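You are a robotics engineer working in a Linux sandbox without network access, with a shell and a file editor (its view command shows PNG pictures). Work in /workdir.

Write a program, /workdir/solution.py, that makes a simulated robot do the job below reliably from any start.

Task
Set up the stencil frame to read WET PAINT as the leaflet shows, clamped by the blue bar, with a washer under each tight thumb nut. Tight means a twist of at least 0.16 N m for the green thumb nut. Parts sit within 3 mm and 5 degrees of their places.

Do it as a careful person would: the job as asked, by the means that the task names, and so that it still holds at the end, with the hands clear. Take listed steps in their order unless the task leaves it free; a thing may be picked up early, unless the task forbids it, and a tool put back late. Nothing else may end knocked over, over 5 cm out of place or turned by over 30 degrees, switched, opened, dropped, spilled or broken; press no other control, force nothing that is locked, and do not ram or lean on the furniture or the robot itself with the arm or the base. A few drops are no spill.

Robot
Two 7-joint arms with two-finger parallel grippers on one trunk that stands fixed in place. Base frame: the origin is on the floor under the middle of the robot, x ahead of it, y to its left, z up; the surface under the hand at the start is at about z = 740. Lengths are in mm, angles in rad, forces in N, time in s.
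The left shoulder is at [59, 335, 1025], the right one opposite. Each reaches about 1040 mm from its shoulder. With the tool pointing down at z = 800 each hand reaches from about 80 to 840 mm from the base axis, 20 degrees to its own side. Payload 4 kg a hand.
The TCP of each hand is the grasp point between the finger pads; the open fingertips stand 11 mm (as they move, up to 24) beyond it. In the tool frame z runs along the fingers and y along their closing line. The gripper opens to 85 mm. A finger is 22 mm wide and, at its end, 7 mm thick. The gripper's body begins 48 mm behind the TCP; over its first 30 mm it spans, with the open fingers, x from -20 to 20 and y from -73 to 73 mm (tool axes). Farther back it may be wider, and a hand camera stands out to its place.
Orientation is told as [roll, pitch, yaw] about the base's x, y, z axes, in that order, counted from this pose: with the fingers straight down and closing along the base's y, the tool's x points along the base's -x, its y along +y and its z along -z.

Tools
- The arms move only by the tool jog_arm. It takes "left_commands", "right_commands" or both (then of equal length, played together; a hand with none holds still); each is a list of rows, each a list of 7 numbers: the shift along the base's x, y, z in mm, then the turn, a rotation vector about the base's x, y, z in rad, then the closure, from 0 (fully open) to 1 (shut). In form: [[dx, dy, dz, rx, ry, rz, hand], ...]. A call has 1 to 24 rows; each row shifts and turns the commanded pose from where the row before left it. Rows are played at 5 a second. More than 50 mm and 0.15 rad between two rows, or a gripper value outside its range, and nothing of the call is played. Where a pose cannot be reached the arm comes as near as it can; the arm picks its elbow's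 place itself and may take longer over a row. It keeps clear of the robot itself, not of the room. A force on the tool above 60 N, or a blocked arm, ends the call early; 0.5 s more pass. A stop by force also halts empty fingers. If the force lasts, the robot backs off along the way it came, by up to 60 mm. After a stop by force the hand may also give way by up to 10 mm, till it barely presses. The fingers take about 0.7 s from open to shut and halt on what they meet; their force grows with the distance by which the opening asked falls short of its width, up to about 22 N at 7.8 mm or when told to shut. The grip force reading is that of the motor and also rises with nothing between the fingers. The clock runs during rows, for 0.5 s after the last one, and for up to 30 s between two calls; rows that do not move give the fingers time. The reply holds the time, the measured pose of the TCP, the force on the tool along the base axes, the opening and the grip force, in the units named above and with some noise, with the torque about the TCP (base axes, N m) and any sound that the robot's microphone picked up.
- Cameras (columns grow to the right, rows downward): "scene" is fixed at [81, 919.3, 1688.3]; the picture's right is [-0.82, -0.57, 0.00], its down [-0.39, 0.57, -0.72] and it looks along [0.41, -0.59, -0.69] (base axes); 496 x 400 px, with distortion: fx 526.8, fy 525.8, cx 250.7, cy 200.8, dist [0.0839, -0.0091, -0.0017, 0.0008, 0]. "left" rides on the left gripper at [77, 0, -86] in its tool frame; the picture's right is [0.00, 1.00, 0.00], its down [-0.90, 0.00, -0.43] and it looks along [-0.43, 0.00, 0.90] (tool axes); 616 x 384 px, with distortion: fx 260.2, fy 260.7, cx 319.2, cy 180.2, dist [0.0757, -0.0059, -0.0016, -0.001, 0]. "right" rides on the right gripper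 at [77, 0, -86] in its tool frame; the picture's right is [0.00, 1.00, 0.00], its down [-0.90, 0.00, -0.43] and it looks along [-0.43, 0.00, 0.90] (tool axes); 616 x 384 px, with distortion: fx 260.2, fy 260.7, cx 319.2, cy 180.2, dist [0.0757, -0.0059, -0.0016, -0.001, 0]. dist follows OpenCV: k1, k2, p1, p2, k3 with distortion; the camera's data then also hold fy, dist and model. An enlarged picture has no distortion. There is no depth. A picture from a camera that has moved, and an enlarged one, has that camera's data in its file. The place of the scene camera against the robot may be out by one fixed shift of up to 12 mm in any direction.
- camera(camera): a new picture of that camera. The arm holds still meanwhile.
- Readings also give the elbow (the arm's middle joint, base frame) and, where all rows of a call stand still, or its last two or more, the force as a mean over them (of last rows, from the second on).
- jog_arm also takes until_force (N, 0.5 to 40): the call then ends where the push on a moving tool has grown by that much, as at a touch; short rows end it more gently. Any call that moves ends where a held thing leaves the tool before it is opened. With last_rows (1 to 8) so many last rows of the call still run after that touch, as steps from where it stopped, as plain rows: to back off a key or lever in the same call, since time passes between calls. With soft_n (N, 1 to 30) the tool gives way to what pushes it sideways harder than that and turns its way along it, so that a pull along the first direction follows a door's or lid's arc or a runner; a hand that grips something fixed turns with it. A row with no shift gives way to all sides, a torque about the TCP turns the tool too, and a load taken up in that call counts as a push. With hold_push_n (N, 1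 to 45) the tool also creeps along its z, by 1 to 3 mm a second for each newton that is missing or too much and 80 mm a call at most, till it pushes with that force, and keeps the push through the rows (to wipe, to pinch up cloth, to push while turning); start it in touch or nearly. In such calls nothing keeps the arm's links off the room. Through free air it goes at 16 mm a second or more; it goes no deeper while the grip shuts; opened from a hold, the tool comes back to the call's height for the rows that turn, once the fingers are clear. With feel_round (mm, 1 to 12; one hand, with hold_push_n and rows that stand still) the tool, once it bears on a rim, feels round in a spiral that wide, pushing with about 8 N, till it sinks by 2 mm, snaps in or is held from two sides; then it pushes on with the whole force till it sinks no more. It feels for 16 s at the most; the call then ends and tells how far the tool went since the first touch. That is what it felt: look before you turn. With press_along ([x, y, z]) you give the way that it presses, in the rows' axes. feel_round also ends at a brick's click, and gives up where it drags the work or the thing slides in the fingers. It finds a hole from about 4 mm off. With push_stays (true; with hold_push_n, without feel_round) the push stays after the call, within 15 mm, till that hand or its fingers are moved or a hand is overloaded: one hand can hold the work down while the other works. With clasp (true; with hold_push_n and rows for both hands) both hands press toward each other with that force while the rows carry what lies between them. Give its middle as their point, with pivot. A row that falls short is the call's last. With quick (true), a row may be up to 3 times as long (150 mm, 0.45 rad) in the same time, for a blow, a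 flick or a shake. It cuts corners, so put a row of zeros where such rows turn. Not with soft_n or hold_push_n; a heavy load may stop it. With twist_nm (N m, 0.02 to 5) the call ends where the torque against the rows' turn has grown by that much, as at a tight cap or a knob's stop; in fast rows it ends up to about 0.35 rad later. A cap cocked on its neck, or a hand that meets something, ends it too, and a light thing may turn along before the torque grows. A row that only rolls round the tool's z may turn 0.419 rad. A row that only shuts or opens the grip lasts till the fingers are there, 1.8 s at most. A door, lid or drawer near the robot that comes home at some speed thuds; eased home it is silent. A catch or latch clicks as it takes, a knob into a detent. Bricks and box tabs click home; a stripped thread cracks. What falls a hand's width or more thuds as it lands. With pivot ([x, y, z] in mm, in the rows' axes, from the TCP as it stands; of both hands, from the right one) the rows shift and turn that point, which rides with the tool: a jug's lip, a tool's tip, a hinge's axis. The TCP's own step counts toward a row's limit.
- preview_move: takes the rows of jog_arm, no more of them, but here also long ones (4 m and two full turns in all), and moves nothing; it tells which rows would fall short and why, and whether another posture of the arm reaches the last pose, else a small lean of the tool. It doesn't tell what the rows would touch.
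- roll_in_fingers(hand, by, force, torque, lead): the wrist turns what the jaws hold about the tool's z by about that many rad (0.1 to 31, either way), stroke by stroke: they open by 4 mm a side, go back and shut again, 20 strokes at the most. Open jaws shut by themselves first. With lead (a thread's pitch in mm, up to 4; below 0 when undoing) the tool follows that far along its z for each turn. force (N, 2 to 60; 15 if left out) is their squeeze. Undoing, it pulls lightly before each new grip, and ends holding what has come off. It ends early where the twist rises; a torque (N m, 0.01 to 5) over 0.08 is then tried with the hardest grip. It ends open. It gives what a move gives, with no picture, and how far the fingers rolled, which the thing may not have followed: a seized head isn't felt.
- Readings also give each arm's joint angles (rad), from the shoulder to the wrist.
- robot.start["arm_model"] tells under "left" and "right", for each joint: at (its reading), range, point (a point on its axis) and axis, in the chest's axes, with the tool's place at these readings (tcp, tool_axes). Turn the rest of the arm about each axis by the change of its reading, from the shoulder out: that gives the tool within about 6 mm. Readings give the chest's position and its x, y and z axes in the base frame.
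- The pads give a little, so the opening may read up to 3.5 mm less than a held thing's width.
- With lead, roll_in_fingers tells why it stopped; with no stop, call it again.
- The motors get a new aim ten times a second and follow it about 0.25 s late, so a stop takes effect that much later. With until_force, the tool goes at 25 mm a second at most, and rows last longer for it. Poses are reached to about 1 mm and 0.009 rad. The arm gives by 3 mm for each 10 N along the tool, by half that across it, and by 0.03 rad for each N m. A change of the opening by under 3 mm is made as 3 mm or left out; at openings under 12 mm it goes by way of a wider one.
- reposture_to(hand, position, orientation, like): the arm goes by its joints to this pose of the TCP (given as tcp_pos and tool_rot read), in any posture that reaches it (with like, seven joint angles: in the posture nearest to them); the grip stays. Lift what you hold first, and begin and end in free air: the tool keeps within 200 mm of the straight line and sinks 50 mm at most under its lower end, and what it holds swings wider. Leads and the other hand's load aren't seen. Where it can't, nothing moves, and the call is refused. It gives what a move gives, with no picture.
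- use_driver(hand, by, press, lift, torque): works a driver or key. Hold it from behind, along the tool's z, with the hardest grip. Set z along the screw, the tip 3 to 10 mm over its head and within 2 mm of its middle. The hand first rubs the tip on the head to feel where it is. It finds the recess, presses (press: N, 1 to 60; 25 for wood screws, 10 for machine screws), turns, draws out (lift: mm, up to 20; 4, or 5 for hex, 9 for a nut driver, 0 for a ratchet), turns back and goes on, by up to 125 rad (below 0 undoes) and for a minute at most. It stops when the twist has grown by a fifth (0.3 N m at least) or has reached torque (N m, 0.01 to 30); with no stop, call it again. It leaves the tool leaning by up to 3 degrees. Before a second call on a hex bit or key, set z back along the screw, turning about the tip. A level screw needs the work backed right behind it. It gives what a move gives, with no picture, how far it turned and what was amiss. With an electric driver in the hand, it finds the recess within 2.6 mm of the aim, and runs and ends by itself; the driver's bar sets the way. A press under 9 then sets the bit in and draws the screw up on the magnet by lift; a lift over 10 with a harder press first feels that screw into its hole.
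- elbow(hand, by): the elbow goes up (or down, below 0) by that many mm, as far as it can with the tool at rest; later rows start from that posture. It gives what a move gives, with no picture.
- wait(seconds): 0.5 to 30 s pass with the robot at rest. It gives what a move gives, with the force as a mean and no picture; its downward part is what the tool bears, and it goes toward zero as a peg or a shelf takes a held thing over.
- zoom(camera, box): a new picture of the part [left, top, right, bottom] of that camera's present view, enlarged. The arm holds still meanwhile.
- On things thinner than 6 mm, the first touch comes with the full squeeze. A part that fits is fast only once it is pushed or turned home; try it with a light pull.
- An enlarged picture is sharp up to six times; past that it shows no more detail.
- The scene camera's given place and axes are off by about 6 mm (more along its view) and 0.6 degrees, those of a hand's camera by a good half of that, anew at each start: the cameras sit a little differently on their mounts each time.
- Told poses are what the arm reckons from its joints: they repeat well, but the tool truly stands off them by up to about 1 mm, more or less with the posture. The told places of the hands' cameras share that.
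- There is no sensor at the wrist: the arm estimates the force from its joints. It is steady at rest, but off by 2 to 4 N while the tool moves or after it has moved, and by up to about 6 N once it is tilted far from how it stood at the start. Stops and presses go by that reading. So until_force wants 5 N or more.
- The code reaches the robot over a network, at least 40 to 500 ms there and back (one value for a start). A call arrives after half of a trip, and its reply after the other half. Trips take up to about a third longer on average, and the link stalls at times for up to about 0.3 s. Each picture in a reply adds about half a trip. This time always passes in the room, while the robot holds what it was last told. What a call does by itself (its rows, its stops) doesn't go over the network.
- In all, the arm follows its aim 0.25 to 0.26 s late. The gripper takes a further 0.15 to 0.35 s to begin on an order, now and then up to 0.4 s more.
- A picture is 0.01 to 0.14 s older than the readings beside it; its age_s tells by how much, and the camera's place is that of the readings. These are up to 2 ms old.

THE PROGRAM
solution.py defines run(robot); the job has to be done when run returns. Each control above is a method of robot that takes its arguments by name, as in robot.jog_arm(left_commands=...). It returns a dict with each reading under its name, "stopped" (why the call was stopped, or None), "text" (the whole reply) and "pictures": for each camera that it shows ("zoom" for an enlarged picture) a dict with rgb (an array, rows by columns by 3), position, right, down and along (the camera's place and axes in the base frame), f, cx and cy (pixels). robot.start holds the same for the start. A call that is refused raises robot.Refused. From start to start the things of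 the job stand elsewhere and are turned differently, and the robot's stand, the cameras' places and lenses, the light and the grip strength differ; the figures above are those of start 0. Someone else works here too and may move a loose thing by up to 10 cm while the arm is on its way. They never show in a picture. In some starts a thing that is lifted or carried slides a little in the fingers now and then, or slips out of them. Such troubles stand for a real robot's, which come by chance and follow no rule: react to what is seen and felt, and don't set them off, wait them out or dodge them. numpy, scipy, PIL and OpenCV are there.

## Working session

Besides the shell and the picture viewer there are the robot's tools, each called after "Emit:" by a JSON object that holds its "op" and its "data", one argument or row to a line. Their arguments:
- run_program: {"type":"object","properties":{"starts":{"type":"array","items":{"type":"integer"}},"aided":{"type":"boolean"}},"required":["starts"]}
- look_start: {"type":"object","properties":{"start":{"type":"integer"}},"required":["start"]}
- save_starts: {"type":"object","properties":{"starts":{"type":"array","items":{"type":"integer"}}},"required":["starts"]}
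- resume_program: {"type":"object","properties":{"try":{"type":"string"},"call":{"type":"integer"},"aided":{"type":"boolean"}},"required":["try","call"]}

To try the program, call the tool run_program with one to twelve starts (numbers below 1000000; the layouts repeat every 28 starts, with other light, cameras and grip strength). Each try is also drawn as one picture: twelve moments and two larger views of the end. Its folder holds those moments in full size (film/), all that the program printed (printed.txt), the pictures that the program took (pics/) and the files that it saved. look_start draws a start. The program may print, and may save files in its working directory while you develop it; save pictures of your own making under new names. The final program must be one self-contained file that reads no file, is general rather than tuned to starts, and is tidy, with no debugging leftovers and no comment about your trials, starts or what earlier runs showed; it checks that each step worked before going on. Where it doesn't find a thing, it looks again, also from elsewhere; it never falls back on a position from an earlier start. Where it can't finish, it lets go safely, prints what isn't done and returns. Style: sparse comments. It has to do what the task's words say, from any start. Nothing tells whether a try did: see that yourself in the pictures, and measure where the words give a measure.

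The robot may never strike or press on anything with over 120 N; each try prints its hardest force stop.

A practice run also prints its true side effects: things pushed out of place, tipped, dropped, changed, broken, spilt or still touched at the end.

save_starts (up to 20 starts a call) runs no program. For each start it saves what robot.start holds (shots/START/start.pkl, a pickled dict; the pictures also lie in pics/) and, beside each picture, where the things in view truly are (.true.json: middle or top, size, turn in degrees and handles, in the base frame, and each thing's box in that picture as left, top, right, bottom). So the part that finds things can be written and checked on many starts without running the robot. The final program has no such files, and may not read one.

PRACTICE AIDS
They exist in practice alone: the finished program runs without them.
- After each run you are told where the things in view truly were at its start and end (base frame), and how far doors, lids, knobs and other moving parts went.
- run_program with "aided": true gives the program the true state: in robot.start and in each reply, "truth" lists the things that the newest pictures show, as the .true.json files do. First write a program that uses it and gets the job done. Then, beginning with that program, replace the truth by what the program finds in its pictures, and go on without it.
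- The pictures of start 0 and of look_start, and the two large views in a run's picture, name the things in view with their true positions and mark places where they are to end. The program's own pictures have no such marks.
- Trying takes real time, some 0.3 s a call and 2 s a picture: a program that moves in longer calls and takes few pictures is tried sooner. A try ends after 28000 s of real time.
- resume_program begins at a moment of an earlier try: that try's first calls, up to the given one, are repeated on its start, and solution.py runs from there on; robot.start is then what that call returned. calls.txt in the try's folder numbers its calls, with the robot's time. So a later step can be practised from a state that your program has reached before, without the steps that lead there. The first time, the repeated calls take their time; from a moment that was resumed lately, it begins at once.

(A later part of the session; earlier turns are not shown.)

```bash
cd /workdir && sed -n 1,330p src/f_job.py
```

```text
# ---------------------------------------------------------------- doing the job

# pinch: the gripped point; beyond: how far the fingertips pass it; floor: the least height of their corners;
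# swings: the tool's leans about the closing line, the best first. The fingertips ride up over a washer on a bare
# top, so that is taken with the corners of a steeply leaning hand.
Handling = namedtuple("Handling", "width opening pinch beyond floor yaws swings")
SWINGS, LOW_SWING, HIGH_SWING = (0, -0.1, 0.1, -0.2, 0.2, -0.35, 0.35, -0.5, 0.5), -0.62, 1.0
HANDLING = {
    "stencil": Handling(2.0, 14.0, (0, LIP_V, 10), 5.5, 4.5, (0, PI), SWINGS),
    "bar": Handling(15.0, 27.0, (0, 0, 8), 3.5, 4.0, (0, PI), SWINGS[:3]),
    "washer": Handling(20.0, 31.0, (0, 0, 1), 4.5, -8.0, (-PI / 2, PI / 2), SWINGS),
    "bare washer": Handling(19.0, 27.0, (0, 0, 0), 9.4, 1.0, ALL_YAWS[::3], (HIGH_SWING,)),
    "nut": Handling(25.6, 38.0, (0, 0, 11), 7.0, 3.0, ALL_YAWS[::6], SWINGS),
    "nut on its side": Handling(25.6, 38.0, (0, 0, 13), 7.0, 3.0, (0, PI), (HIGH_SWING, 0.75, 0.5, 0.25, 0, -0.25)),
    "nut on its top": Handling(25.6, 38.0, (0, 0, 5), 10.5, 2.5, ALL_YAWS[::3], (HIGH_SWING, 0.85)),
}
# The points that have to meet their pins.
HOLES = {"stencil": [(-10, PIN_V, 0), (10, PIN_V, 0), (0, LIP_V, 0)], "bar": [(-STUD_U, 0, 0), (STUD_U, 0, 0)],
         "washer": [(0, 0, 0)], "nut": [(0, 0, 0)]}
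BAR_TOP, NUT_START = FRAME_TOP + 14, STUD_TOP - 10
NUT_SEAT = BAR_TOP + 2
NUT_WAIT = NUT_SEAT + 1  # a nut that bears alone levers the bar's other end up
SNUG, TIGHT, FIRM = 0.1, 0.21, 0.36
TRIES = 10
Plan = namedtuple("Plan", "cost hand grasp grip")


@lru_cache(maxsize=None)
def grasps(kind):
    """Tool poses in the part's axes: cost, the pose to close at, and the pose that the pads then give."""
    how = HANDLING[kind]
    skews = (0, -0.25, 0.25) if kind == "washer" else (0,)
    shifts = {"stencil": (0, -6, 6), "bar": (0, -15, 15)}.get(kind, (0,))
    sides = (0, -3.5, 3.5) if kind in ("stencil", "bar") else (0,)
    cants = (0, -0.07, 0.07, -0.14, 0.14) if kind == "stencil" else (0,)
    tips = grid([-11, 11], [-how.opening / 2 - 5, how.opening / 2 + 5], [tip_reach(how.opening)])
    back = DOWN @ pose((0, 0, how.beyond - tip_reach(how.width)))
    options = []
    for yaw, skew, shift, side, swing, cant in product(how.yaws, skews, shifts, sides, how.swings, cants):
        pinch = pose(np.add(how.pinch, (shift, 0, 0)), yaw + skew)
        grasp, square = pinch @ pose((0, side, 0), lean=(cant, swing, 0)) @ back, pinch @ pose(lean=(0, swing, 0)) @ back
        lift = max(0, how.floor - apply(grasp, tips)[:, 2].min())
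        cost = 60 * abs(swing - how.swings[0]) + 250 * abs(cant) + 40 * abs(skew) + 1.5 * abs(shift) + 3.5 * abs(side)
        options.append((cost, raised(grasp, lift), raised(square, lift)))
    return sorted(options, key=lambda option: option[0])


def righted(shape, grip):
    """The least tilt to which a tipped nut can be swung above the bench, and the tool's pose for it."""
    swung = [tool((0, 0, 0), lean=(0, swing, 0)) for swing in np.linspace(LOW_SWING, HIGH_SWING, 19)]
    return cheapest([(tilt_of(T @ grip @ shape.edges[0].lie), T) for T in swung])


def turned(seat, shape):
    """The poses in the frame that are as good as this one."""
    count = {"stencil": 1, "bar": 2}.get(shape.name, 12)
    return [seat @ pose(yaw=2 * PI * k / count) for k in range(count)]


def lean_limit(shape):
    return HIGH_SWING + 0.15 if shape is WASHER else 0.3


def cheapest(options):
    return min(options, key=lambda option: option[0], default=None)


class Job(Bench):
    def __init__(self, robot):
        super().__init__(robot)
        self.steps = [(letter, pose((PITCH * (slot - 4), 0, FRAME_TOP))) for slot, letter in enumerate(TEXT)]
        self.steps.append(("bar", pose((0, STUD_V, FRAME_TOP + 2))))
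        self.steps += [(key, pose((u, STUD_V, z))) for key, z in (("washer", BAR_TOP), ("nut", NUT_START))
                       for u in (-STUD_U, STUD_U)]
        self.tried, self.doubted, self.frame_lost = [], [], False
        self.setbacks, self.dice = 0, np.random.default_rng(0)
        self.failures = (Trouble, robot.Refused, ValueError)

    def open_steps(self, count=None):
        taken = [(part.key, part.seat) for part in self.parts if part.seat is not None]
        return [(key, seat) for key, seat in self.steps[:count] if not any(key == k and apart(seat, s) < 1 for k, s in taken)]

    # -------- choosing how to take a part

    def whim(self):
        """A cost that varies the choices after a setback."""
        return self.dice.uniform(0, 10 * max(0, self.setbacks - 1))

    def seat_for(self, hand, shape, grip, seat):
        """The cost and the pose of the best way to bring a part to its seat with this grip, or None."""
        options = []
        for option in turned(seat, shape):
            T = hand.frame @ option @ inv(grip)
            if (lean_of(T) < lean_limit(shape) and hand.reaches(T, 20) and hand.reaches(raised(T, 45), 20)
                    and self.leaflets.gap(apply(T, hand_points(0))) > 5):
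                # The camera should be over free pins, over the frame when at a stud, and away from the other hand.
                toward = (inv(hand.frame) @ T)[0, 0]
                cost = {"stencil": -4 * toward, "bar": -10 * hand.side * T[1, 0]}.get(
                    shape.name, 30 + 30 * toward * np.sign(seat[0, 3]))
                options.append((cost + abs(hand.angles(T)[2] - PI), option))
        return cheapest(options)

    def plan(self, part, seat):
        """The best way to grip the part where it lies, or None."""
        how, best = HANDLING[part.kind], None
        body, fingers = hand_points(how.opening), finger_points(how.opening)
        points, span = (np.vstack([fingers, body]), 160) if how.swings[0] else (fingers, 60)
        near = [solid for solid in self.obstacles(part) if box_gap(apply(part.T, how.pinch), *solid) < span]
        for base, grasp, square in grasps(part.kind):
            if best and base > best.cost + 10:
                break
            T = part.T @ grasp
            hands = [hand for hand in self.hands if hand.reaches(T) and hand.reaches(raised(T, 50))]
            headroom = self.leaflets.gap(apply(T, body)) if hands else 0
            if headroom < 5:
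                continue
            room = min([box_gap(apply(T, points), *solid).min() for solid in near], default=9)
            if room < 1 and part.rest is None and not part.fallen():
                continue
            base += max(0, 20 - headroom) + 7 * max(0, 4 - room)
            for hand in hands:
                onward = (50 * righted(part.shape, inv(square))[0],) if part.tipped else self.seat_for(hand, part.shape, inv(square), seat)
                cost = base + (onward[0] if onward else 120) + apart(hand.T, T) / 100 + self.whim()
                cost += 30 * sum(each is hand and offset(T, tried) < 15 for each, tried in self.tried)
                cost += 8 * abs(how.swings[0] * np.cos(hand.angles(T)[2]))  # a steep lean suits the arm best sideways
                if (onward or part.rest is None) and (best is None or cost < best.cost):
                    best = Plan(cost, hand, grasp, inv(square))
        return best

    # -------- taking

    def confirm(self, hand, part):
        """Look at the part from just above it; a part that has gone is struck off."""
        view, solids = hand.look(), self.seated_solids(part.shape)
        if part.shape is BAR or part.fallen():
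            spread = freedom(part.shape, True)
            if part.shape is BAR:  # only its middle shows
                spread = [0.01, 3, 2 if part.fallen() else 0.6, 0.004, 0.004, 0.01]
            found = fit(part.shape, [view], part.T, spread, (6, 4, 2, 1.5), solids)
            note("confirm", hand, [view], [(part.shape, found)], solids, found.T)
            now = Part(part.shape, found.T, part.key) if found.quality > 0.6 else None
        else:
            shape, guess = (NUT if part.tipped else part.shape, part.T) if part.rest is None else (REST, part.rest)
            yaws = yaw_of(guess) + np.radians(np.arange(-12, 13, 3))
            now = self.examine(hand, shape, np.r_[guess[:2, 3], BENCH], 14 if part.tipped else 9, solids, yaws)
        if now is None or now.key not in (part.key, "?") or now.kind != part.kind or abs(yaw_of(inv(now.T) @ part.T)) > 0.3:
            self.lose(part)
            if now:
                self.record(now)
            raise Trouble("the %s isn't as it was" % part.name)
        part.shape, part.T, part.rest = now.shape, now.T, now.rest

    def pick(self, part, plan):
        hand, how = plan.hand, HANDLING[part.kind]
        hand.opening = how.opening
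        self.travel(hand, raised(part.T @ plan.grasp, 45))
        self.confirm(hand, part)
        goal = part.T @ plan.grasp
        hand.move(raised(goal, 18))
        hand.settle(raised(goal, 18), [(0, 0, 20)], within=0.7, tries=3)
        if hand.move(goal, step=6, until_force=8) and hand.T[2, 3] > goal[2, 3] + 2.5:
            self.lose(part)
            raise Trouble("the fingers came down on something beside the %s" % part.name)
        if part.kind == "bare washer":
            hand.jog([np.r_[0, 0, -1.0, 0, 0, 0]] * 8, until_force=6)
        hand.open(0.0)
        log("  pick", show(inv(goal) @ hand.T), hand.width)
        if not 0.5 * how.width < hand.width < how.width + 2.5:
            hand.open(how.opening)
            self.lose(part)
            raise Trouble("the fingers missed the %s" % part.name)
        off = apply(inv(hand.T) @ part.T, how.pinch) - apply(plan.grip, how.pinch)
        grip = shifted(plan.grip, off * (1, 0, 1))  # along their closing line the pads centre the part
        hand.part, hand.grip, hand.held_width = part, grip, hand.width
        hand.rise(12)

    def way_out(self, part, seat, limit):
        """The slide over the bench that best brings the part to where it can be gripped, if it costs under the limit."""
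        if limit < 10 or part.rest is not None or part.fallen():
            return None
        rim = apply(part.T, box_points(part.shape.boxes[0], 12))
        rim = rim[rim[:, 2] > part.T[2, 3] + 1]
        near = [solid for solid in self.obstacles(part) if box_gap(rim, *solid).min() < 210]
        options = []
        for length, angle in product((15, *range(30, 200, 20)), np.radians(np.arange(0, 360, 15))):
            shift = length * np.array([np.cos(angle), np.sin(angle), 0])
            swept = np.vstack([rim + s * shift for s in np.linspace(15 / length, 1, length // 10)])
            room = min([box_gap(swept, *solid).min() for solid in near], default=9)
            options.append((length / 2 + 15 * max(0, 8 - room) + 10 * max(0, -self.leaflets.gap(swept)) + self.whim(), shift))
        best, home = (limit, None), part.T
        for cost, shift in sorted(options, key=lambda option: option[0]):
            if cost < best[0]:
                part.T = shifted(home, 0.85 * shift)
                plan = self.plan(part, seat)
                if plan and cost + plan.cost < best[0]:
                    best = cost + plan.cost, shift
        part.T = home
        return best[1]

    def drag(self, part, shift):
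        """Slide a part under the shut fingertips."""
        top = (0, 0, part.shape.boxes[0][1][2])
        middle = apply(part.T, top)
        hand, T = self.vantage(middle, (0, 0, tip_reach(0)), room=6)
        log("DRAG", shift, hand.name, show(T @ DOWN))
        hand.opening = 0.0
        self.travel(hand, raised(T, 55))
        self.confirm(hand, part)
        T = shifted(T, apply(part.T, top) - middle)
        T = raised(T, middle[2] - apply(T, finger_points(0))[:, 2].min())
        self.lose(part)
        if not hand.move(raised(T, 7), step=15, until_force=8) and hand.jog([np.r_[0, 0, -1.0, 0, 0, 0]] * 14, until_force=6):
            log("  touch", hand.T[2, 3] - T[2, 3], hand.force)
            count = int(norm(shift) / 6)
            hand.jog([np.r_[shift / count, 0, 0, 0]] * count)
            part.T = shifted(part.T, shift)
        hand.rise(30)

    # -------- measuring what is held

    def see_grip(self, hand, views, solids=()):
        """Measure how the part sits in the fingers."""
        shape, best = hand.part.shape, None
        pads = inv(hand.grip) @ pose((0, 0, 18))
        reaches = {"bar": (10, 7, 4, 2.5, 1.5, 1), "stencil": (5, 3, 2, 1.2, 1)}.get(shape.name, (3, 2, 1.2, 0.8, 0.6))
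        for x, z, swing in ((0, 0, 0), (-4, 0, 0), (4, 0, 0), (0, 5, 0), (0, 0, -0.25), (0, 0, 0.25), (-9, 0, 0), (9, 0, 0)):
            start = hand.T @ hand.grip @ pads @ pose((x, 0, z), lean=(0, swing * (0.15 if shape is BAR else 1), 0)) @ inv(pads)
            found = fit(shape, views, start, [4, 0.03 if shape is STENCIL else 0.5, 1.5, 0.002, 0.1, 0.01], reaches, solids, pads)
            if best is None or found.quality > best.quality + 0.03:
                best = found
            if best.quality > 0.85:
                break
        note("grip", hand, views, [(shape, best)], solids, inv(pads) @ inv(hand.grip) @ inv(hand.T) @ best.T @ pads)
        if best.quality < 0.55:
            raise Trouble("the %s doesn't sit well in the fingers" % hand.part.name)
        hand.grip = inv(hand.T) @ best.T

    def measure(self, hand):
        """The frame's pose, with the grip measured in the same pictures."""
        part, views = hand.part, [hand.look()]
        load = [(hand.T @ hand.grip, np.array(box) + [[-2], [2]]) for box in part.shape.boxes]
        frame = self.see_frame(hand, views, load, lengthwise=part.shape is not BAR)
        if part.shape is BAR:  # the other hand sees one end; its views are shifted to agree on the frame
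            helper = self.other(hand)
            ends = self.see_stud(helper)
            agree = frame @ inv(self.see_frame(helper, ends, load))
            for view in ends:
                view.T, view.fingers = agree @ view.T, [(agree @ T, box) for T, box in view.fingers]
            views += ends
        elif part.shape is not STENCIL:
            views = [hand.zoom(apply(hand.T @ hand.grip, (0, 0, 8 * (part.shape is NUT))), 19)]
        self.see_grip(hand, views, self.seated_solids(STENCIL) if part.shape is STENCIL else [])
        return frame

    def near_stud(self, hand):
        studs = apply(hand.frame, [(u, STUD_V, STUD_TOP) for u in (-STUD_U, STUD_U)])
        return studs[(hand.side * studs[:, 1]).argmax()]

    def watch_stud(self, hand):
        hand.opening = 0.0
        self.fly(hand, self.vantage(self.near_stud(hand), (22, 0, 80), [hand], across=hand.frame[:3, 0])[1])

    def see_stud(self, hand):
        return [hand.look(), hand.zoom(self.near_stud(hand), 38)]

    # -------- checking a seat

    def hover(self, shape, seat):
        """Bring a hand over a seat as if to grip the part in it; returns the hand and the seat as it is turned."""
        grip = inv(grasps(shape.name)[0][2])
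        options = []
        for hand in self.hands:
            option = self.seat_for(hand, shape, grip, seat)
            if option:
                T = raised(hand.frame @ option[1] @ inv(grip), 32)
                options.append((option[0] + apart(hand.T, T) / 40 + norm(T[:3, 3] - hand.shoulder) / 20, hand, T, option[1]))
        if not options:
            raise Trouble("no hand reaches the %s's seat" % shape.name)
        _, hand, T, seat = cheapest(options)
        hand.opening = HANDLING[shape.name].opening
        self.travel(hand, T)
        return hand, seat

    def see_seated(self, hand, part, seat):
        """The pose in the frame of a part that is in or near its seat, or None."""
        shape = part.shape
        views = self.see_stud(hand) if shape is BAR else [hand.look()]
        frame = self.see_frame(hand, views, [(hand.frame @ seat, box) for box in shape.boxes])
        solids = [solid for other in self.seated(shape) if other is not part for solid in other.solids()]
        about, starts = np.eye(4), [seat]
        if shape is STENCIL:  # one that has missed its pins lies on them, sloping down to its lip
            about, spread = pose((0, LIP_V, 0)), [1.5, 0.7, 0.2, 0.06, 0.004, 0.03]
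            starts.append(seat @ about @ pose(lean=(0.1, 0, 0)) @ inv(about))
            solids += [(frame @ seat @ pose((u, PIN_V, 0)), ((-2.5, -2.5, 0), (2.5, 2.5, 8))) for u in (-10, 10)]
        else:
            spread = {"bar": [1, 1, 0.6, 0.004, 0.002, 0.004], "washer": [1.5, 1.5, 0.2, 0.01, 0.01, 0.001],
                      "nut": [0.1, 0.1, 3, 0.01, 0.01, 0.001]}[shape.name]
            solids += [(frame, box) for box in FRAME.boxes[2:]]
            if shape is not BAR:
                views = [hand.zoom(apply(frame @ seat, (0, 0, 8 * (shape is NUT))), 22)]
            if shape is NUT:
                starts += [raised(seat, z - seat[2, 3]) for z in (NUT_SEAT, NUT_START)]
        found = max((fit(shape, views, frame @ start, spread, (3, 2, 1.5, 1), solids, about) for start in starts),
                    key=lambda option: option.quality)
        note("seated", hand, views, [(shape, found)], solids, inv(seat) @ inv(frame) @ found.T)
        return inv(frame) @ found.T if found.quality > 0.6 else None

    def sits(self, hand, part, seat):
        """Look whether the part is in its seat; of the bar, the end near the hand."""
        at, holes = self.see_seated(hand, part, seat), HOLES[part.shape.name]
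        if at is None:
            return False
        miss = apply(at, holes) - apply(seat, holes)
        if part.shape is BAR:
            miss = miss[[norm(apply(hand.frame @ seat, holes) - hand.T[:3, 3], axis=1).argmin()]]
        log("  sits", np.round(miss, 2).tolist())
        return abs(miss[:, :2]).max() < 2.7 and miss[:, 2].max() < (5 if part.shape is BAR else 3.5)

    def check(self, part, seat, hand=None):
        """Look at the seat, with the given hand from where it stands; a part that is in it is recorded as seated."""
        if part.shape is BAR:
            for each in self.hands:
                self.watch_stud(each)
        elif hand is None:
            hand, seat = self.hover(part.shape, seat)
        if not all(self.sits(each, part, seat) for each in (self.hands if part.shape is BAR else [hand])):
            return False
        if part.rest is not None:
            self.parts.append(Part(REST, part.rest))
```

```bash
cd /workdir && sed -n 331,600p src/f_job.py; cat src/y_debug.py
```

```text
        part.seat, part.T, part.rest = seat, self.hands[0].frame @ seat, None
        self.parts = [known for known in self.parts if known is not part] + [part]
        return True

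    # -------- putting

    def line_up(self, hand, seat, within):
        """Bring the held part to a pose in the frame, looking till it is there."""
        holes = HOLES[hand.part.shape.name]
        for attempt in range(5):
            frame = self.measure(hand)
            miss = apply(inv(frame) @ hand.T @ hand.grip, holes) - apply(seat, holes)
            log("  miss", np.round(miss, 2).tolist())
            goal = frame @ seat @ inv(hand.grip)
            if lean_of(goal) > lean_limit(hand.part.shape) + 0.15 or not hand.reaches(goal, 3):
                raise Trouble("the %s has turned too far in the fingers" % hand.part.name)
            level = abs(miss[:, 2]).max() < (2.5 if hand.part.shape is BAR else 1.3)
            if level and norm(miss[:, :2], axis=1).max() < within * (1 + 0.25 * attempt):
                return goal
            if abs(miss).max() > 3:
                hand.move(goal, step=10, turn=0.04, until_force=12)
            hand.settle(goal, apply(hand.grip, holes))
            if within > 1.5:
                return goal
        raise Trouble("the %s won't line up" % hand.part.name)

    def insert(self, hand, seat):
        part, holes = hand.part, HOLES[hand.part.shape.name]
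        is_bar = part.shape is BAR
        above = raised(seat, (PIN_TOP if part.shape is STENCIL else STUD_TOP) + (6 if is_bar else 2.2) - seat[2, 3])
        # A stencil comes down a little way off its neighbour, till it is past the neighbour's lip.
        aside = sum(3 * np.sign(seat[0, 3] - other.seat[0, 3]) for other in self.seated(STENCIL)
                    if part.shape is STENCIL and apart(seat, other.seat) < 1.5 * PITCH)
        high = shifted(above, (aside, 0, 10))
        self.travel(hand, hand.frame @ raised(high, max(0, CRUISE + 12 * is_bar - BENCH - high[2, 3])) @ inv(hand.grip))
        if is_bar:
            self.watch_stud(self.other(hand))
        hand.move(raised(self.line_up(hand, high, 9), -10), step=4, until_force=7)
        for _ in range(4):
            goal = self.line_up(hand, above, 0.55)
            drop = above[2, 3] - seat[2, 3] + (-2.5 if is_bar else 0.3)
            touched = hand.jog([np.r_[0, 0, -drop / 6, 0, 0, 0]] * 6, until_force=7)
            if part.shape is STENCIL:
                if self.sits(hand, part, seat):
                    return
            else:
                miss = apply(inv(self.measure(hand)) @ hand.T @ hand.grip, holes) - apply(seat, holes)
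                log("  down", touched, np.round(miss, 2).tolist())
                if miss[:, 2].max() < (15 if is_bar else 5.5) and abs(miss[:, :2]).max() < 3.5:
                    return
            hand.rise(goal[2, 3] + 2 - hand.T[2, 3])
        raise Trouble("the %s won't go on" % part.name)

    def release(self, hand, seat):
        """Let go, and look whether the part has stayed in its seat."""
        part = hand.part
        part.T = hand.T @ hand.grip
        self.lose(part)
        hand.open(HANDLING[part.shape.name].opening)
        if part.shape is NUT:
            self.roll(hand, seat, 2 * PI * (NUT_START - NUT_WAIT))
            seat = raised(seat, NUT_WAIT - NUT_START)
        hand.rise(32)
        if not self.check(part, seat, hand):
            raise Trouble("the %s isn't in its seat" % part.name)
        self.lost.remove(part)

    def free_spot(self, part):
        """The nearest bare place beside the frame that both hands reach."""
        frame = self.hands[0].frame
        spots = np.array([spot for spot in grid(np.arange(280, 680, 15), frame[1, 3] + np.arange(-300, 300, 15), [BENCH])
                          if all(norm(spot + (0, 0, 330) - hand.shoulder) < hand.span - 60 for hand in self.hands)])
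        outline = box_points(((-202, -8, 0), (202, 8, 0)), 20) if part.shape is BAR else brim(circle(0, 0, 42, 16), 0)[:, :3]
        points = (spots[:, None] + outline @ frame[:3, :3].T).reshape(-1, 3)
        room = np.min([box_gap(points, *solid) for solid in self.obstacles(part)], axis=0).reshape(len(spots), -1).min(1)
        cost = norm(spots - part.T[:3, 3], axis=1) + 100 * np.maximum(0, 25 - room)
        return pose(spots[cost.argmin()], yaw_of(frame))

    def set_down(self, hand):
        """Lay the held part on a free place: a washer on its rest, a tipped nut as upright as can be."""
        part = hand.part
        place = self.free_spot(part) if part.rest is None else raised(part.rest, 16)
        level, points = inv(hand.grip), np.vstack([finger_points(hand.width), hand.load(), hand_points(hand.width)])
        if part.tipped:
            level = righted(part.shape, hand.grip)[1]
            level = shifted(level, -np.r_[apply(level @ hand.grip, (0, 0, 0))[:2], apply(level, points)[:, 2].min() + 6])

        def cost(T):
            room = min(box_gap(apply(T, points), *solid).min() for solid in self.obstacles(part))
            cramped = part.rest is None and min(room, self.headroom(hand, T)) < 5
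            return (100 * (not hand.reaches(raised(T, 30))) + 50 * cramped
                    + abs(hand.angles(T)[2] - hand.angles(hand.T)[2]) / 4 + 2 * abs(T[1, 1]) * (part.shape is STENCIL))

        count = 2 if part.shape is BAR or part.rest is not None else 16
        goal = min((place @ pose(yaw=2 * PI * k / count) @ level for k in range(count)), key=cost)
        log("SET", part.kind, show(goal @ DOWN), cost(goal))
        self.travel(hand, raised(goal, 16))
        hand.move(raised(goal, -1), step=5, until_force=7)
        self.lose(part)
        hand.open(HANDLING[part.kind].opening)
        hand.rise(40)

    # -------- the nuts

    def roll(self, hand, seat, by, torque=TIGHT):
        """Turn the nut between the open fingers down its stud; True if it has reached the torque."""
        stud = (hand.frame @ seat)[:2, 3]
        for _ in range(8):
            hand.settle(tool((*stud, hand.T[2, 3]), yaw_of(hand.T @ DOWN)), within=0.6, tries=4)
            reply = self.robot.roll_in_fingers(hand=hand.name, by=float(min(by, 31)), lead=1.0, torque=torque)
            stop, by = hand.read(reply), by - reply["fingers rolled"]
            log("  roll", torque, stop, reply["fingers rolled"], np.round(hand.T[:2, 3] - stud, 1), hand.width)
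            if stop and "torque asked for" in stop:
                return True
            if stop and "nothing" in stop:
                raise Trouble("the nut isn't between the fingers")
            if by < 0.5:
                break
        return False

    def screw(self, nut, torque):
        """Turn a nut that is on its stud down to the torque; with none, to just short of its washer."""
        hand, seat = self.hover(NUT, nut.seat)
        at = self.see_seated(hand, nut, seat)
        if at is None:
            self.lose(nut)
            raise Trouble("the nut isn't on its stud")
        height, end = np.clip(at[2, 3], NUT_SEAT, NUT_START), NUT_SEAT if torque else NUT_WAIT
        goal = raised(hand.frame @ seat @ grasps("nut")[0][2], height - seat[2, 3])
        hand.settle(raised(goal, 24), within=0.7, tries=4)
        if hand.move(goal, step=6, until_force=8) and hand.T[2, 3] > goal[2, 3] + 2.5:
            raise Trouble("the fingers came down on the nut")
        reached = self.roll(hand, seat, max(1, 2 * PI * (height - end + (3 if torque else 0))), torque or TIGHT)
        for _ in range(3 if torque == TIGHT else 0):  # the torque is only estimated, so go well past it
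            self.roll(hand, seat, 1.2, FIRM)
        hand.rise(32)
        at = self.see_seated(hand, nut, raised(seat, end - seat[2, 3]))
        if at is None or at[2, 3] > end + 1.8 or (torque and not reached):
            raise Trouble("the nut isn't down tight")
        nut.seat = raised(seat, end - seat[2, 3])
        return True

    # -------- the steps

    def relocate_frame(self):
        hand = min(self.hands, key=lambda each: 1000 * bool(each.part) - each.side * each.frame[1, 3])
        found = self.find_frame(hand)
        for each in self.hands:
            each.frame = found
        self.frame_moved(hand, found)
        self.frame_lost = False

    def note_slips(self):
        for hand in self.hands:
            if hand.part and hand.slipped():
                self.lose(hand.part)
                hand.part = None

    def recover(self):
        """Get back to a known bench, and to empty hands unless it is only the frame that has moved."""
        self.note_slips()
        if self.frame_lost:
            self.relocate_frame()
            if not self.lost:
                return
        for hand in self.hands:
            if hand.part:
                self.set_down(hand)
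        while self.lost or self.doubted:
            if not self.lost:
                self.lose(self.doubted.pop())
            part = self.lost[-1]
            seats = [seat for key, seat in self.open_steps()
                     if key == part.key and apart(self.hands[0].frame @ seat, part.T) < 30]
            if part.key in self.missing() and not any(self.check(part, seat) for seat in seats):
                self.hunt(part.key, part.T)
            self.lost.pop()

    def fetch(self, key, seat):
        """Take a part for the seat; returns the hand that holds it, or None if the part had to be slid first."""
        if not self.loose(key):
            self.hunt(key)
        options = [(self.plan(part, seat), part) for part in self.loose(key)]
        goal = self.hands[0].frame @ seat
        plan, part = min(options, key=lambda o: (o[0].cost if o[0] else 400) + apart(o[1].T, goal) / 10)
        log("PLAN", part.name, show(part.T), plan and (round(plan.cost), plan.hand.name, show(plan.grasp @ DOWN)))
        shift = self.way_out(part, seat, plan.cost - 90 if plan else 400)
        if shift is not None:
            self.drag(part, shift)
            return None
        if plan is None:
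            self.lose(part)
            raise Trouble("the %s is out of reach" % part.name)
        if part.shape is STENCIL and part.fallen():  # lifting it may unseat those that it lies on
            self.doubted = [other for other in self.seated(STENCIL) if apart(other.T, part.T) < 80]
        self.tried.append((plan.hand, part.T @ plan.grasp))
        self.pick(part, plan)
        return plan.hand

    def place(self, count):
        """Work on the first open seat; True once so many seats are filled."""
        for key, seat in self.open_steps(count)[:1]:
            hand = next((each for each in self.hands if each.part), None) or self.fetch(key, seat)
            option = hand and hand.part.key == key and not hand.part.tipped and self.seat_for(hand, hand.part.shape, hand.grip, seat)
            if option:
                self.insert(hand, option[1])
                self.release(hand, option[1])
        return not self.open_steps(count)

    def turn_nut(self, index, torque):
        if not self.place(len(self.steps)):
            return False
        nut = sorted(self.seated(NUT), key=lambda part: part.seat[0, 3])[index]
        return (not torque and nut.seat[2, 3] < NUT_WAIT + 0.5) or self.screw(nut, torque)

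    def prepare(self, hand):
        if not hand.calibrated:
            self.calibrate(hand)
        self.survey(hand)
        return True

    def persist(self, step, *details):
        """Repeat a step till it has worked, looking again after each setback."""
        reason = "it keeps going wrong"
        for attempt in range(TRIES):
            self.setbacks = attempt
            try:
                self.recover()
                if step(*details):
                    return
            except self.failures as trouble:
                log_trouble(trouble)
                reason, self.frame_lost = trouble, self.frame_lost or isinstance(trouble, FrameLost)
        raise Trouble(reason)

    def stand_back(self):
        """Empty the hands, and take them back to where they began."""
        self.note_slips()
        for action, hand in product((self.set_down, Hand.let_go), self.hands):
            if hand.part:
                with suppress(*self.failures):
                    action(hand)
        for goal, hand in product((Hand.home, Hand.first_pose), self.hands):
            with suppress(*self.failures):
                self.fly(hand, goal(hand))

    def run(self):
        try:
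            for hand in self.hands:
                self.persist(self.prepare, hand)
            dump(self)
            for count in range(1, len(self.steps) + 1):
                self.persist(self.place, count)
            for index, torque in ((0, 0), (1, 0), (1, SNUG), (0, TIGHT), (1, TIGHT), (0, TIGHT)):
                self.persist(self.turn_nut, index, torque)
        except Trouble as trouble:
            left = ["placing the " + name_of(key) for key, _ in self.open_steps()] + ["tightening the nuts"]
            print("Stopped: %s. Not done: %s." % (trouble, ", ".join(left)))
        self.stand_back()


def run(robot):
    Job(robot).run()

import pickle, time, builtins
def print(*a, **k):
    with open("log.txt", "a") as f: builtins.print(*a, file=f)
    if str(a[0]).startswith(("TROUBLE", "Stopped")): builtins.print(*a, flush=True)
_N = [0]
def show(T):
    x = untwist(T)
    return "(%.1f %.1f %.1f | %.2f %.2f %.2f)" % (*x[:3], *np.degrees(yaw_and_lean(T)[1][:2]), np.degrees(yaw_of(T)))
def note(tag, hand, views, items, solids, T):
    _N[0] += 1
    print("  #%d %s %s %s %s" % (_N[0], tag, hand.name[0] if hand else "", " ".join("%s q%.2f s%.2f" % (s.name, f.quality, f.seen) for s, f in items), show(T)), flush=True)
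    ims = []
    for view in views:
        im = view.picture["rgb"].copy()
        for shape, f in items:
            home = view.T
            view.T = home @ f.mount
            for e in shape.edges:
                P = view.outline(e, f.T)[0]
                for x, y in view.project(P[view.shows(P, solids)]):
                    im[int(round(y)), int(round(x))] = (255, 0, 0)
            view.T = home
        ims.append(im[:384])
    cv2.imwrite("n%03d.jpg" % _N[0], np.hstack(ims)[..., ::-1], [cv2.IMWRITE_JPEG_QUALITY, 92])
    pickle.dump(([(v.picture, v.T, v.tool, v.tint, v.fingers) for v in views], [(s.name, f.T) for s, f in items], solids), open("n%03d.pkl" % _N[0], "wb"))
def log(*a):
    print(*a, flush=True)

def dump(job):
    hands = [{k: v for k, v in vars(h).items() if k not in ("robot", "view", "part")} for h in job.hands]
    parts = [(p.shape.name, p.T, p.key, p.rest) for p in job.parts]
    pickle.dump((hands, parts, vars(job.leaflets), [(c.view.picture, c.view.T, c.view.tint, c.paper, c.shown) for c in job.charts]), open("state.pkl", "wb"))


def log_jog(hand, stop):
    if lean_of(hand.T) > 0.55 or hand.flipped: print("   steep", hand.name, show(hand.T @ DOWN), hand.debug, flush=True)
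    if hand.part and (hand.slipped() or (stop and "as much as was asked" not in stop) or abs(hand.width - hand.held_width) > 0.7):
        at = hand.T @ hand.grip
        print("HELD", hand.part.name, "width", hand.width, "of", hand.held_width, "at", np.round(at[:3, 3], 1), "before", np.round(hand.part.T[:3, 3], 1), stop, flush=True)
    elif stop and "as much as was asked" not in stop:
        print("STOP", stop, flush=True)
def log_trouble(trouble):
    print("TROUBLE", type(trouble).__name__, trouble, flush=True)
    if not isinstance(trouble, Trouble):
        import traceback; traceback.print_exc()
def log_read(hand, reply):
    hand.debug = (reply[hand.name + "_joint angles"], reply[hand.name + "_elbow"])
```

```bash
cd /workdir && cat hp.py hp2.py hp3.py mkt2.py z_test2.py tb.py rep.py
```

```text
from tb import *
CASES = [c for f in sorted(glob.glob("runs/*/heap.pkl")) for c in pickle.load(open(f, "rb"))]
def view(p):
    v = View.__new__(View); v.picture, v.T, v.tool, v.tint, v.fingers = p
    v.f = v.picture["f"]; v.size = np.array(v.picture["rgb"].shape[1::-1]); v.margin = 0.9; v.layers = {}
    return v
def known(c):
    out = []
    for name, T, key, rest, seat in c["known"]:
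        p = Part(SH[name], T, key if name == "stencil" else None, rest); p.seat = seat; out.append(p)
    return out
def sheet(ims, n, path="/tmp/a.jpg"):
    ims = list(ims)
    while len(ims) % n: ims.append(ims[0] * 0)
    cv2.imwrite(path, np.vstack([np.hstack(ims[i:i + n]) for i in range(0, len(ims), n)])[..., ::-1], [cv2.IMWRITE_JPEG_QUALITY, 90])
if __name__ == "__main__":
    ims = []
    for k, c in enumerate(CASES):
        im = cv2.resize(c["views"][k % 3][2][0]["rgb"], (480, 300), interpolation=cv2.INTER_AREA).copy()
        cv2.putText(im, "%d %s tilt %d" % (k, c["key"], c["truth"]["tilt"]), (5, 22), 0, 0.7, (255, 0, 0), 2); ims.append(im)
    sheet(ims, 4); print(c["views"][0][2][0]["rgb"].shape, c["views"][0][2][0]["f"])
from hp import *
def lettered(letter):
    cuts = [line(way, 2.5, 2) for stroke in STROKES[letter] for way in (stroke, stroke[::-1])]
    cuts = [Edges(face(np.c_[cut[:, :2] + 1.8 * cut[:, 2:], -cut[:, 2:]], 2), "any", 1, [LIP]) for cut in [np.vstack(cuts)]] if cuts else []
    return STENCIL._replace(edges=[edges._replace(colour="any") for edges in STENCIL.edges] + cuts)
def views_of(c):
    out = []
    first = c["views"][0][0]
    for name, wide, zoom in c["views"]:
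        v = view(zoom)
        agree = c["frames"][first == "right"] @ inv(c["frames"][name == "right"])
        v.T = agree @ v.T; v.fingers = [(agree @ T, b) for T, b in v.fingers]
        out.append(v)
    return out
def err(c, T):
    t = c["truth"]
    return np.round(np.r_[apply(T, (0, 0, 8)) - t["centre"], (np.degrees(yaw_of(T)) - t["yaw"] + 180) % 360 - 180, np.degrees(tilt_of(T)) - t["tilt"]], 0)
if __name__ == "__main__":
  for k, c in enumerate(CASES):
    shape, vs = lettered(c["key"]), views_of(c)
    place = np.r_[c["at"][:2, 3], BENCH]
    t = time.time(); out = []
    for v in vs:
        for h in (4, 18):
            r = search(shape, v, place + h * UP, 80, 1.5, ALL_YAWS)
            hit = [(i, round(float(s), 2)) for i, (s, T) in enumerate(r) if abs(err(c, T)[[0, 1]]).max() < 12 and abs(err(c, T)[3]) < 15]
            out.append((hit[:1], round(float(r[0][0]), 2)))
    print(k, c["key"], [n for n, *_ in c["views"]], out, "%.1fs" % (time.time() - t), flush=True)
from hp2 import *
from multiprocessing import Pool
def one(k):
    c = CASES[k]
    shape, vs = lettered(c["key"]), views_of(c)
    place = np.r_[c["at"][:2, 3], BENCH]
    kn = [p.T for p in known(c) if p.shape is STENCIL] + [d["guess"] for d in CASES if d is not c and d["known"][0][1] is c["known"][0][1]]
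    t = time.time(); fits = []
    for v in vs:
        for _, T in search(shape, v, place + 12 * UP, 90, 1.5, ALL_YAWS)[:4]:
            if any(offset(T, K) < 16 for K in kn if 0): continue
            sight = v.T[:3, 3] - T[:3, 3]
            for h in (-9, 1, 11):
                fits.append(fit(shape, vs, shifted(T, sight * h / sight[2]), [4, 4, 6, 0.15, 0.15, 0.08], REACH))
    good = [f for f in fits if abs(err(c, f.T)[:3]).max() <= 3 and abs(err(c, f.T)[3:]).max() <= 4]
    bad = [f for f in fits if not any(f is g for g in good) and min(offset(f.T, K) for K in kn) > 8]
    g = max(good, key=lambda f: f.quality, default=None); b = max(bad, key=lambda f: f.quality)
    return "%d %s good %d %s %s | bad %.2f %s d%.0f  %.1fs" % (k, c["key"], len(good), g and round(g.quality, 2), g and err(c, g.T), b.quality, err(c, b.T), min(offset(b.T, K) for K in kn), time.time() - t)
REACH = eval(sys.argv[1])
with Pool(4) as p:
    for s in p.imap(one, range(len(CASES))): print(s, flush=True)
import sys, pickle, base64, glob, zlib
import numpy as np
# usage: mkt.py rundir "python options"
hands, parts, leaf, charts = pickle.load(open(sys.argv[1] + "/state.pkl", "rb"))
blob = base64.b64encode(zlib.compress(pickle.dumps((hands, parts, leaf, [])))).decode()
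src = "".join(open(f).read() for f in sorted(glob.glob("src/[a-f]_*.py")) + ["src/y_debug.py"])
open("solution.py", "w").write(src + "\nBLOB = %r\nOPT = dict(%s)\n" % (blob, sys.argv[2]) + open("z_test2.py").read())
import base64, zlib
class Test(Job):
    def insert(self, hand, seat):
        part = hand.part
        if self.drops:
            u, v, yaw = self.drops.pop(0)
            goal = hand.frame @ pose((u, v, CRUISE - BENCH), yaw) @ inv(hand.grip)
            if not hand.reaches(goal):
                goal = hand.frame @ pose((u, v, CRUISE - BENCH), yaw + PI) @ inv(hand.grip)
            self.travel(hand, goal)
            self.robot.jog_arm(**{hand.name + "_commands": [[0, 0, 0, 0, 0, 0, 0.5]] * 3})
            print("TROUBLE DROPPED", part.name, u, v, yaw)
            hand.jog([np.zeros(6)] * 4)
        super().insert(hand, seat)
    def record(self, part):
        log("RECORD", part.kind, repr(part.key), show(inv(self.hands[0].frame) @ part.T))
        super().record(part)
    def check(self, part, seat, hand=None):
        ok = super().check(part, seat, hand)
        log("CHECK", part.name, ok)
        return ok
def run(robot):
    global TRIES
    TRIES = OPT.get("tries", 30)
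    hands, parts, leaf, _ = pickle.loads(zlib.decompress(base64.b64decode(BLOB)))
    def init(self, robot, name):
        vars(self).update(hands[name == "right"]); self.part = self.view = None; self.robot = robot
    Hand.__init__ = init
    Hand.first_pose = lambda self: self.upright((490, 240 * self.side, 1040), 0.4)
    job = Test(robot)
    reply = robot.wait(seconds=0.5)
    for h in job.hands: h.read(reply); h.opening = 0.0
    SH = {"rest": REST, "stencil": STENCIL, "bar": BAR, "washer": WASHER, "nut": NUT}
    job.parts = [Part(SH[n], T, key if n == "stencil" else None, rest) for n, T, key, rest in parts]
    job.leaflets = Leaflets.__new__(Leaflets); vars(job.leaflets).update(leaf)
    Leaflets.__init__ = lambda self, charts: vars(self).update(leaf)
    for key, seat in job.steps[:OPT["done"]]:
        part = min(job.loose(key), key=lambda p: apart(p.T, job.hands[0].frame @ seat)); part.seat = seat; part.T = job.hands[0].frame @ seat
    job.drops = list(OPT["drops"])
    job.whim = lambda: job.dice.uniform(0, 10 * max(0, min(job.setbacks, 3) - 1))
    try:
        for count in range(OPT["done"] + 1, OPT["upto"] + 1):
            job.persist(job.place, count)
    except Trouble as trouble:
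        print("Stopped", trouble)
    job.stand_back()
import pickle, glob, sys, time
import numpy as np
for f in sorted(glob.glob("src/[a-f]_*.py")) + ["src/y_debug.py"]: exec(open(f).read())
print = builtins.print
SH = {"rest": REST, "stencil": STENCIL, "bar": BAR, "washer": WASHER, "nut": NUT}
def state(path):
    hands, parts, leaf, charts = pickle.load(open(path, "rb"))
    class R: pass
    job = Job.__new__(Job)
    real = Hand.__init__
    def init(self, robot, name): vars(self).update(hands[name == "right"]); self.forearm = 314.5; self.part = self.view = None; self.robot = None
    Hand.__init__ = init
    R.Refused = KeyError; Job.__init__(job, R)
    Hand.__init__ = real
    job.parts = []
    for name, T, key, rest in parts:
        job.parts.append(Part(SH[name], T, key if name == "stencil" else None, rest))
    job.charts = []
    for picture, T, tint, *_ in charts:
        h = job.hands[0]; h.width = 0; v = View(picture, h); v.T, v.tint = T, tint
        job.charts.append(Chart(v, h.frame))
    job.leaflets = Leaflets(job.charts)
    job.pics = charts
    return job
def drawmap(job, k=0.4):
    im = np.full((int(760 * k), int(1360 * k), 3), 255, np.uint8)
    f = lambda p: (int((720 - p[1]) * k), int((960 - p[0]) * k))
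    for y, x in zip(Chart.YS, job.leaflets.front):
        if np.isfinite(x): cv2.line(im, f((x, y)), f((960, y)), (200, 200, 200), 2)
    def poly(T, box, col):
        (a, b, _), (c, d, _) = box
        cv2.polylines(im, [np.array([f(p) for p in apply(T, [(a, b, 0), (c, b, 0), (c, d, 0), (a, d, 0)])])], True, col, 1)
    for box in frame_shape().boxes: poly(job.hands[0].frame, box, (90, 90, 90))
    for p in job.parts:
        for T, box in p.solids(): poly(T, box, {"stencil": (0, 140, 220), "bar": (255, 0, 0), "nut": (0, 160, 0), "washer": (0, 0, 0)}[p.shape.name])
        if p.shape is STENCIL: cv2.putText(im, p.key, f(p.T[:3, 3] + (-8, 8, 0)), 0, 0.4, (0, 0, 0))
    return im
if __name__ == "__main__":
    ims = []
    for path in sorted(glob.glob("runs/026_start*/state.pkl")):
        job = state(path); name = path.split("start")[1].split("/")[0]
        im = drawmap(job); cv2.putText(im, name, (5, 20), 0, 0.7, (0, 0, 0)); ims.append(im)
        print(name, "shoulder", np.round(job.hands[0].shoulder), round(job.hands[0].span), round(job.hands[0].wrist))
        for key, seat in job.steps:
            t = time.time(); plan, part = min([(job.plan(p, seat), p) for p in job.loose(key)], key=lambda o: (o[0].cost if o[0] else 400) + apart(o[1].T, job.hands[0].frame @ seat) / 10)
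            if plan is None or plan.cost > 45: print("   ", repr(key), show(part.T), plan and (round(plan.cost), plan.hand.name, show(plan.grasp @ DOWN), bool(job.seat_for(plan.hand, part.shape, plan.grip, seat))), "%.1fs" % (time.time() - t))
            part.seat = seat; part.T = job.hands[0].frame @ seat
    while len(ims) % 3: ims.append(ims[0] * 0)
    cv2.imwrite("/tmp/a.png", np.vstack([np.hstack(ims[i:i + 3]) for i in range(0, len(ims), 3)]))
import sys,glob,re,cv2,numpy as np,os
run=sys.argv[1]; dirs=sorted(glob.glob(f"runs/{run}_start*"),key=lambda d:int(d.split("start")[1]))
ims=[]
for d in dirs:
    print("==",d)
    for l in open(d+"/printed.txt"):
        if re.search("TROUBLE|HELD|STOP|DRAG|RECORD|SET|Stopped|UNWIND|Error",l): print("  ",l.rstrip()[:190])
    fs=sorted(glob.glob(d+"/film/*"))
    im=cv2.imread(d+"/film.png")[600:,72:568].copy(); cv2.putText(im,d.split("start")[1],(5,25),0,0.9,(0,255,0),2); ims.append(im)
while len(ims)%4: ims.append(ims[0]*0)
cv2.imwrite("/tmp/a.jpg",np.vstack([np.hstack(ims[i:i+4]) for i in range(0,len(ims),4)]))
```

```bash
cd /workdir && cat z_test3.py; cat mkt3.py; nproc; for d in runs/046_start*; do grep -H "HELD" $d/printed.txt | cut -c1-200; done
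```

```text
import base64, zlib
def pack(v): return (v.picture, v.T, v.tool, v.tint, v.fingers)
def run(robot):
    hands, parts, leaf, _ = pickle.loads(zlib.decompress(base64.b64decode(BLOB)))
    def init(self, robot, name):
        vars(self).update(hands[name == "right"]); self.part = self.view = None; self.robot = robot
    Hand.__init__ = init
    job = Job(robot)
    reply = robot.wait(seconds=0.5)
    for h in job.hands: h.read(reply); h.opening = 0.0
    SH = {"rest": REST, "stencil": STENCIL, "bar": BAR, "washer": WASHER, "nut": NUT}
    job.parts = [Part(SH[n], T, key if n == "stencil" else None, rest) for n, T, key, rest in parts]
    job.leaflets = Leaflets.__new__(Leaflets); vars(job.leaflets).update(leaf)
    for key, seat in job.steps[:OPT["done"]]:
        part = min(job.loose(key), key=lambda p: apart(p.T, job.hands[0].frame @ seat)); part.seat = seat; part.T = job.hands[0].frame @ seat
    rng = np.random.default_rng(OPT["seed"])
    dropped = []
    for k, key in enumerate(OPT["order"][:3]):
        hand = job.fetch(key, job.steps[(0, 3, 0)[k]][1])
        if hand is None: continue
        part = hand.part
        if k < 2:
            base = hand.frame @ pose(((-135, -20)[k], 0, 0)); d = (rng.uniform(-12, 12), rng.uniform(-25, 45))
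        else:
            base = job.loose(OPT["order"][3])[0].T; d = (rng.uniform(-22, 22), rng.uniform(-35, 35))
        yaw = rng.normal(0, 0.15) if rng.random() < 0.5 else rng.uniform(-PI, PI)
        at = base @ pose((*d, 0), yaw); at = pose((*at[:2, 3], CRUISE), yaw_of(at))
        for extra in (0, PI, PI / 2, -PI / 2):
            goal = at @ pose(yaw=extra) @ inv(hand.grip)
            if hand.reaches(goal, 40) and job.headroom(hand, goal) > 10: break
        way = apply(pose(yaw=rng.uniform(0, 2 * PI)), (0, 1, 0)) * (0.4, 1, 0) * rng.choice([0, 14])
        job.travel(hand, shifted(goal, -2.5 * way))
        robot.jog_arm(**{hand.name + "_commands": [[*map(float, way), 0, 0, 0, 0.6]] * 4})
        job.parts.remove(part); hand.part = None; hand.opening = 0.0
        hand.jog([np.zeros(6)]); hand.rise(30)
        dropped.append((key, at))
    out = []
    for key, at in dropped:
        views = []
        for spin in (None, 1.0, 4.2):
            off = np.r_[rng.uniform(-40, 40, 2), 0]
            hand, T = job.vantage(np.r_[at[:2, 3], BENCH] + off, (15, 0, 200), spin=spin)
            job.travel(hand, T)
            views.append((hand.name, pack(hand.look()), pack(hand.zoom(np.r_[at[:2, 3], BENCH + 15] + off / 3, 75))))
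        truth = robot.camera(camera=hand.name)["truth"]
        t = min([t for t in truth if "stencil" in t["name"] and "frame" not in t["name"] and all(norm(np.array(t["centre"][:2]) - apply(p.T, (0, 0, 8))[:2]) > 3.5 or abs(t["centre"][2] - p.T[2, 3] - 8) > 2 for p in job.parts)], key=lambda t: norm(np.array(t["centre"][:2]) - at[:2, 3]))
        guess = Part(STENCIL, pose((*t["centre"][:2], t["centre"][2] - 8), np.radians(t["yaw"])), key)
        close = None
        for g in (0, 1):
            T = raised(guess.T @ [x for x in grasps("stencil") if x[0] == 0][g][1], 45)
            hs = [h for h in job.hands if h.reaches(T) and job.leaflets.gap(apply(T, hand_points(14))) > 5]
            if hs:
                hand = hs[0]; hand.opening = 14.0; job.travel(hand, T); close = (hand.name, pack(hand.look())); hand.opening = 0.0
                break
        print("TROUBLE case", repr(key), t)
        out.append(dict(key=key, at=at, truth=t, guess=guess.T, views=views, close=close, frames=[h.frame for h in job.hands],
                        known=[(p.shape.name, p.T, p.key, p.rest, p.seat) for p in job.parts]))
    pickle.dump(out, open("heap.pkl", "wb"))
import sys, pickle, base64, glob, zlib
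import numpy as np
# usage: mkt.py rundir "python options"
hands, parts, leaf, charts = pickle.load(open(sys.argv[1] + "/state.pkl", "rb"))
blob = base64.b64encode(zlib.compress(pickle.dumps((hands, parts, leaf, [])))).decode()
src = "".join(open(f).read() for f in sorted(glob.glob("src/[a-f]_*.py")) + ["src/y_debug.py"])
open("solution.py", "w").write(src + "\nBLOB = %r\nOPT = dict(%s)\n" % (blob, sys.argv[2]) + open("z_test3.py").read())
2
runs/046_start34/printed.txt:HELD W stencil width 0.0 of 2.0 at [552.6 225.6 792. ] before [ 660.6 -104.8  792.4] stopped in row 10 (right hand): the held thing left the tool; the commanded pose is no
runs/046_start34/printed.txt:HELD washer width 18.9 of 20.0 at [571.  266.3 795. ] before [570.5 267.3 794.7] None
runs/046_start34/printed.txt:HELD washer width 18.9 of 20.0 at [571.1 266.4 795.2] before [571.  266.3 795. ] None
runs/046_start34/printed.txt:HELD washer width 18.9 of 20.0 at [570.5 267.7 795.3] before [571.1 266.4 795.2] None
runs/046_start34/printed.txt:HELD washer width 18.9 of 20.0 at [571.3 266.9 796.1] before [570.5 267.7 795.3] None
runs/046_start34/printed.txt:HELD washer width 18.9 of 20.0 at [570.8 267.2 784.2] before [571.3 266.9 796.1] None
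runs/046_start34/printed.txt:HELD washer width 18.9 of 20.0 at [570.8 267.9 785.3] before [570.8 267.2 784.2] None
runs/046_start34/printed.txt:HELD washer width 18.9 of 20.0 at [570.6 267.  785.5] before [570.8 267.9 785.3] None
runs/046_start34/printed.txt:HELD washer width 18.9 of 20.0 at [570.4 266.9 765.6] before [570.6 267.  785.5] None
runs/046_start36/printed.txt:HELD T stencil width 0.0 of 1.9 at [736.5 -69.8 791.7] before [737.1 -69.8 753. ] stopped in row 3 (right hand): the held thing left the tool; the commanded pose is now th
runs/046_start39/printed.txt:HELD A stencil width 0.0 of 2.0 at [608.2 128.2 792.5] before [ 723.6 -101.2  792.2] stopped in row 7 (right hand): the held thing left the tool; the commanded pose is now
runs/046_start39/printed.txt:HELD I stencil width 0.0 of 2.0 at [750.5 218.7 792.4] before [750.6 218.8 752.5] stopped in row 3 (left hand): the held thing left the tool; the commanded pose is now the
runs/046_start41/printed.txt:HELD T stencil width 0.0 of 2.0 at [ 626.9 -297.8  752.2] before [ 626.4 -297.1  740. ] stopped in row 3 (right hand): the held thing left the tool; the commanded pose is 
runs/046_start41/printed.txt:HELD T stencil width 0.0 of 2.0 at [ 450.2 -230.3  792.1] before [ 627.5 -297.3  792.5] stopped in row 6 (right hand): the held thing left the tool; the commanded pose is 
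runs/046_start48/printed.txt:HELD T stencil width 0.0 of 2.0 at [691.7  47.4 792.6] before [691.3  46.9 752.9] stopped in row 3 (left hand): the held thing left the tool; the commanded pose is now the
runs/046_start48/printed.txt:HELD A stencil width 0.0 of 2.0 at [ 685.9 -108.1  792.2] before [ 685.9 -108.7  752.4] stopped in row 3 (right hand): the held thing left the tool; the commanded pose is 
runs/046_start48/printed.txt:HELD I stencil width 0.0 of 2.0 at [693.2 184.7 792.9] before [693.1 185.  752.8] stopped in row 3 (left hand): the held thing left the tool; the commanded pose is now the
runs/046_start56/printed.txt:HELD A stencil width 0.0 of 1.9 at [683.1 -98.2 793.9] before [682.1 -98.8 751.7] stopped in row 4 (right hand): the held thing left the tool; the commanded pose is now th
```

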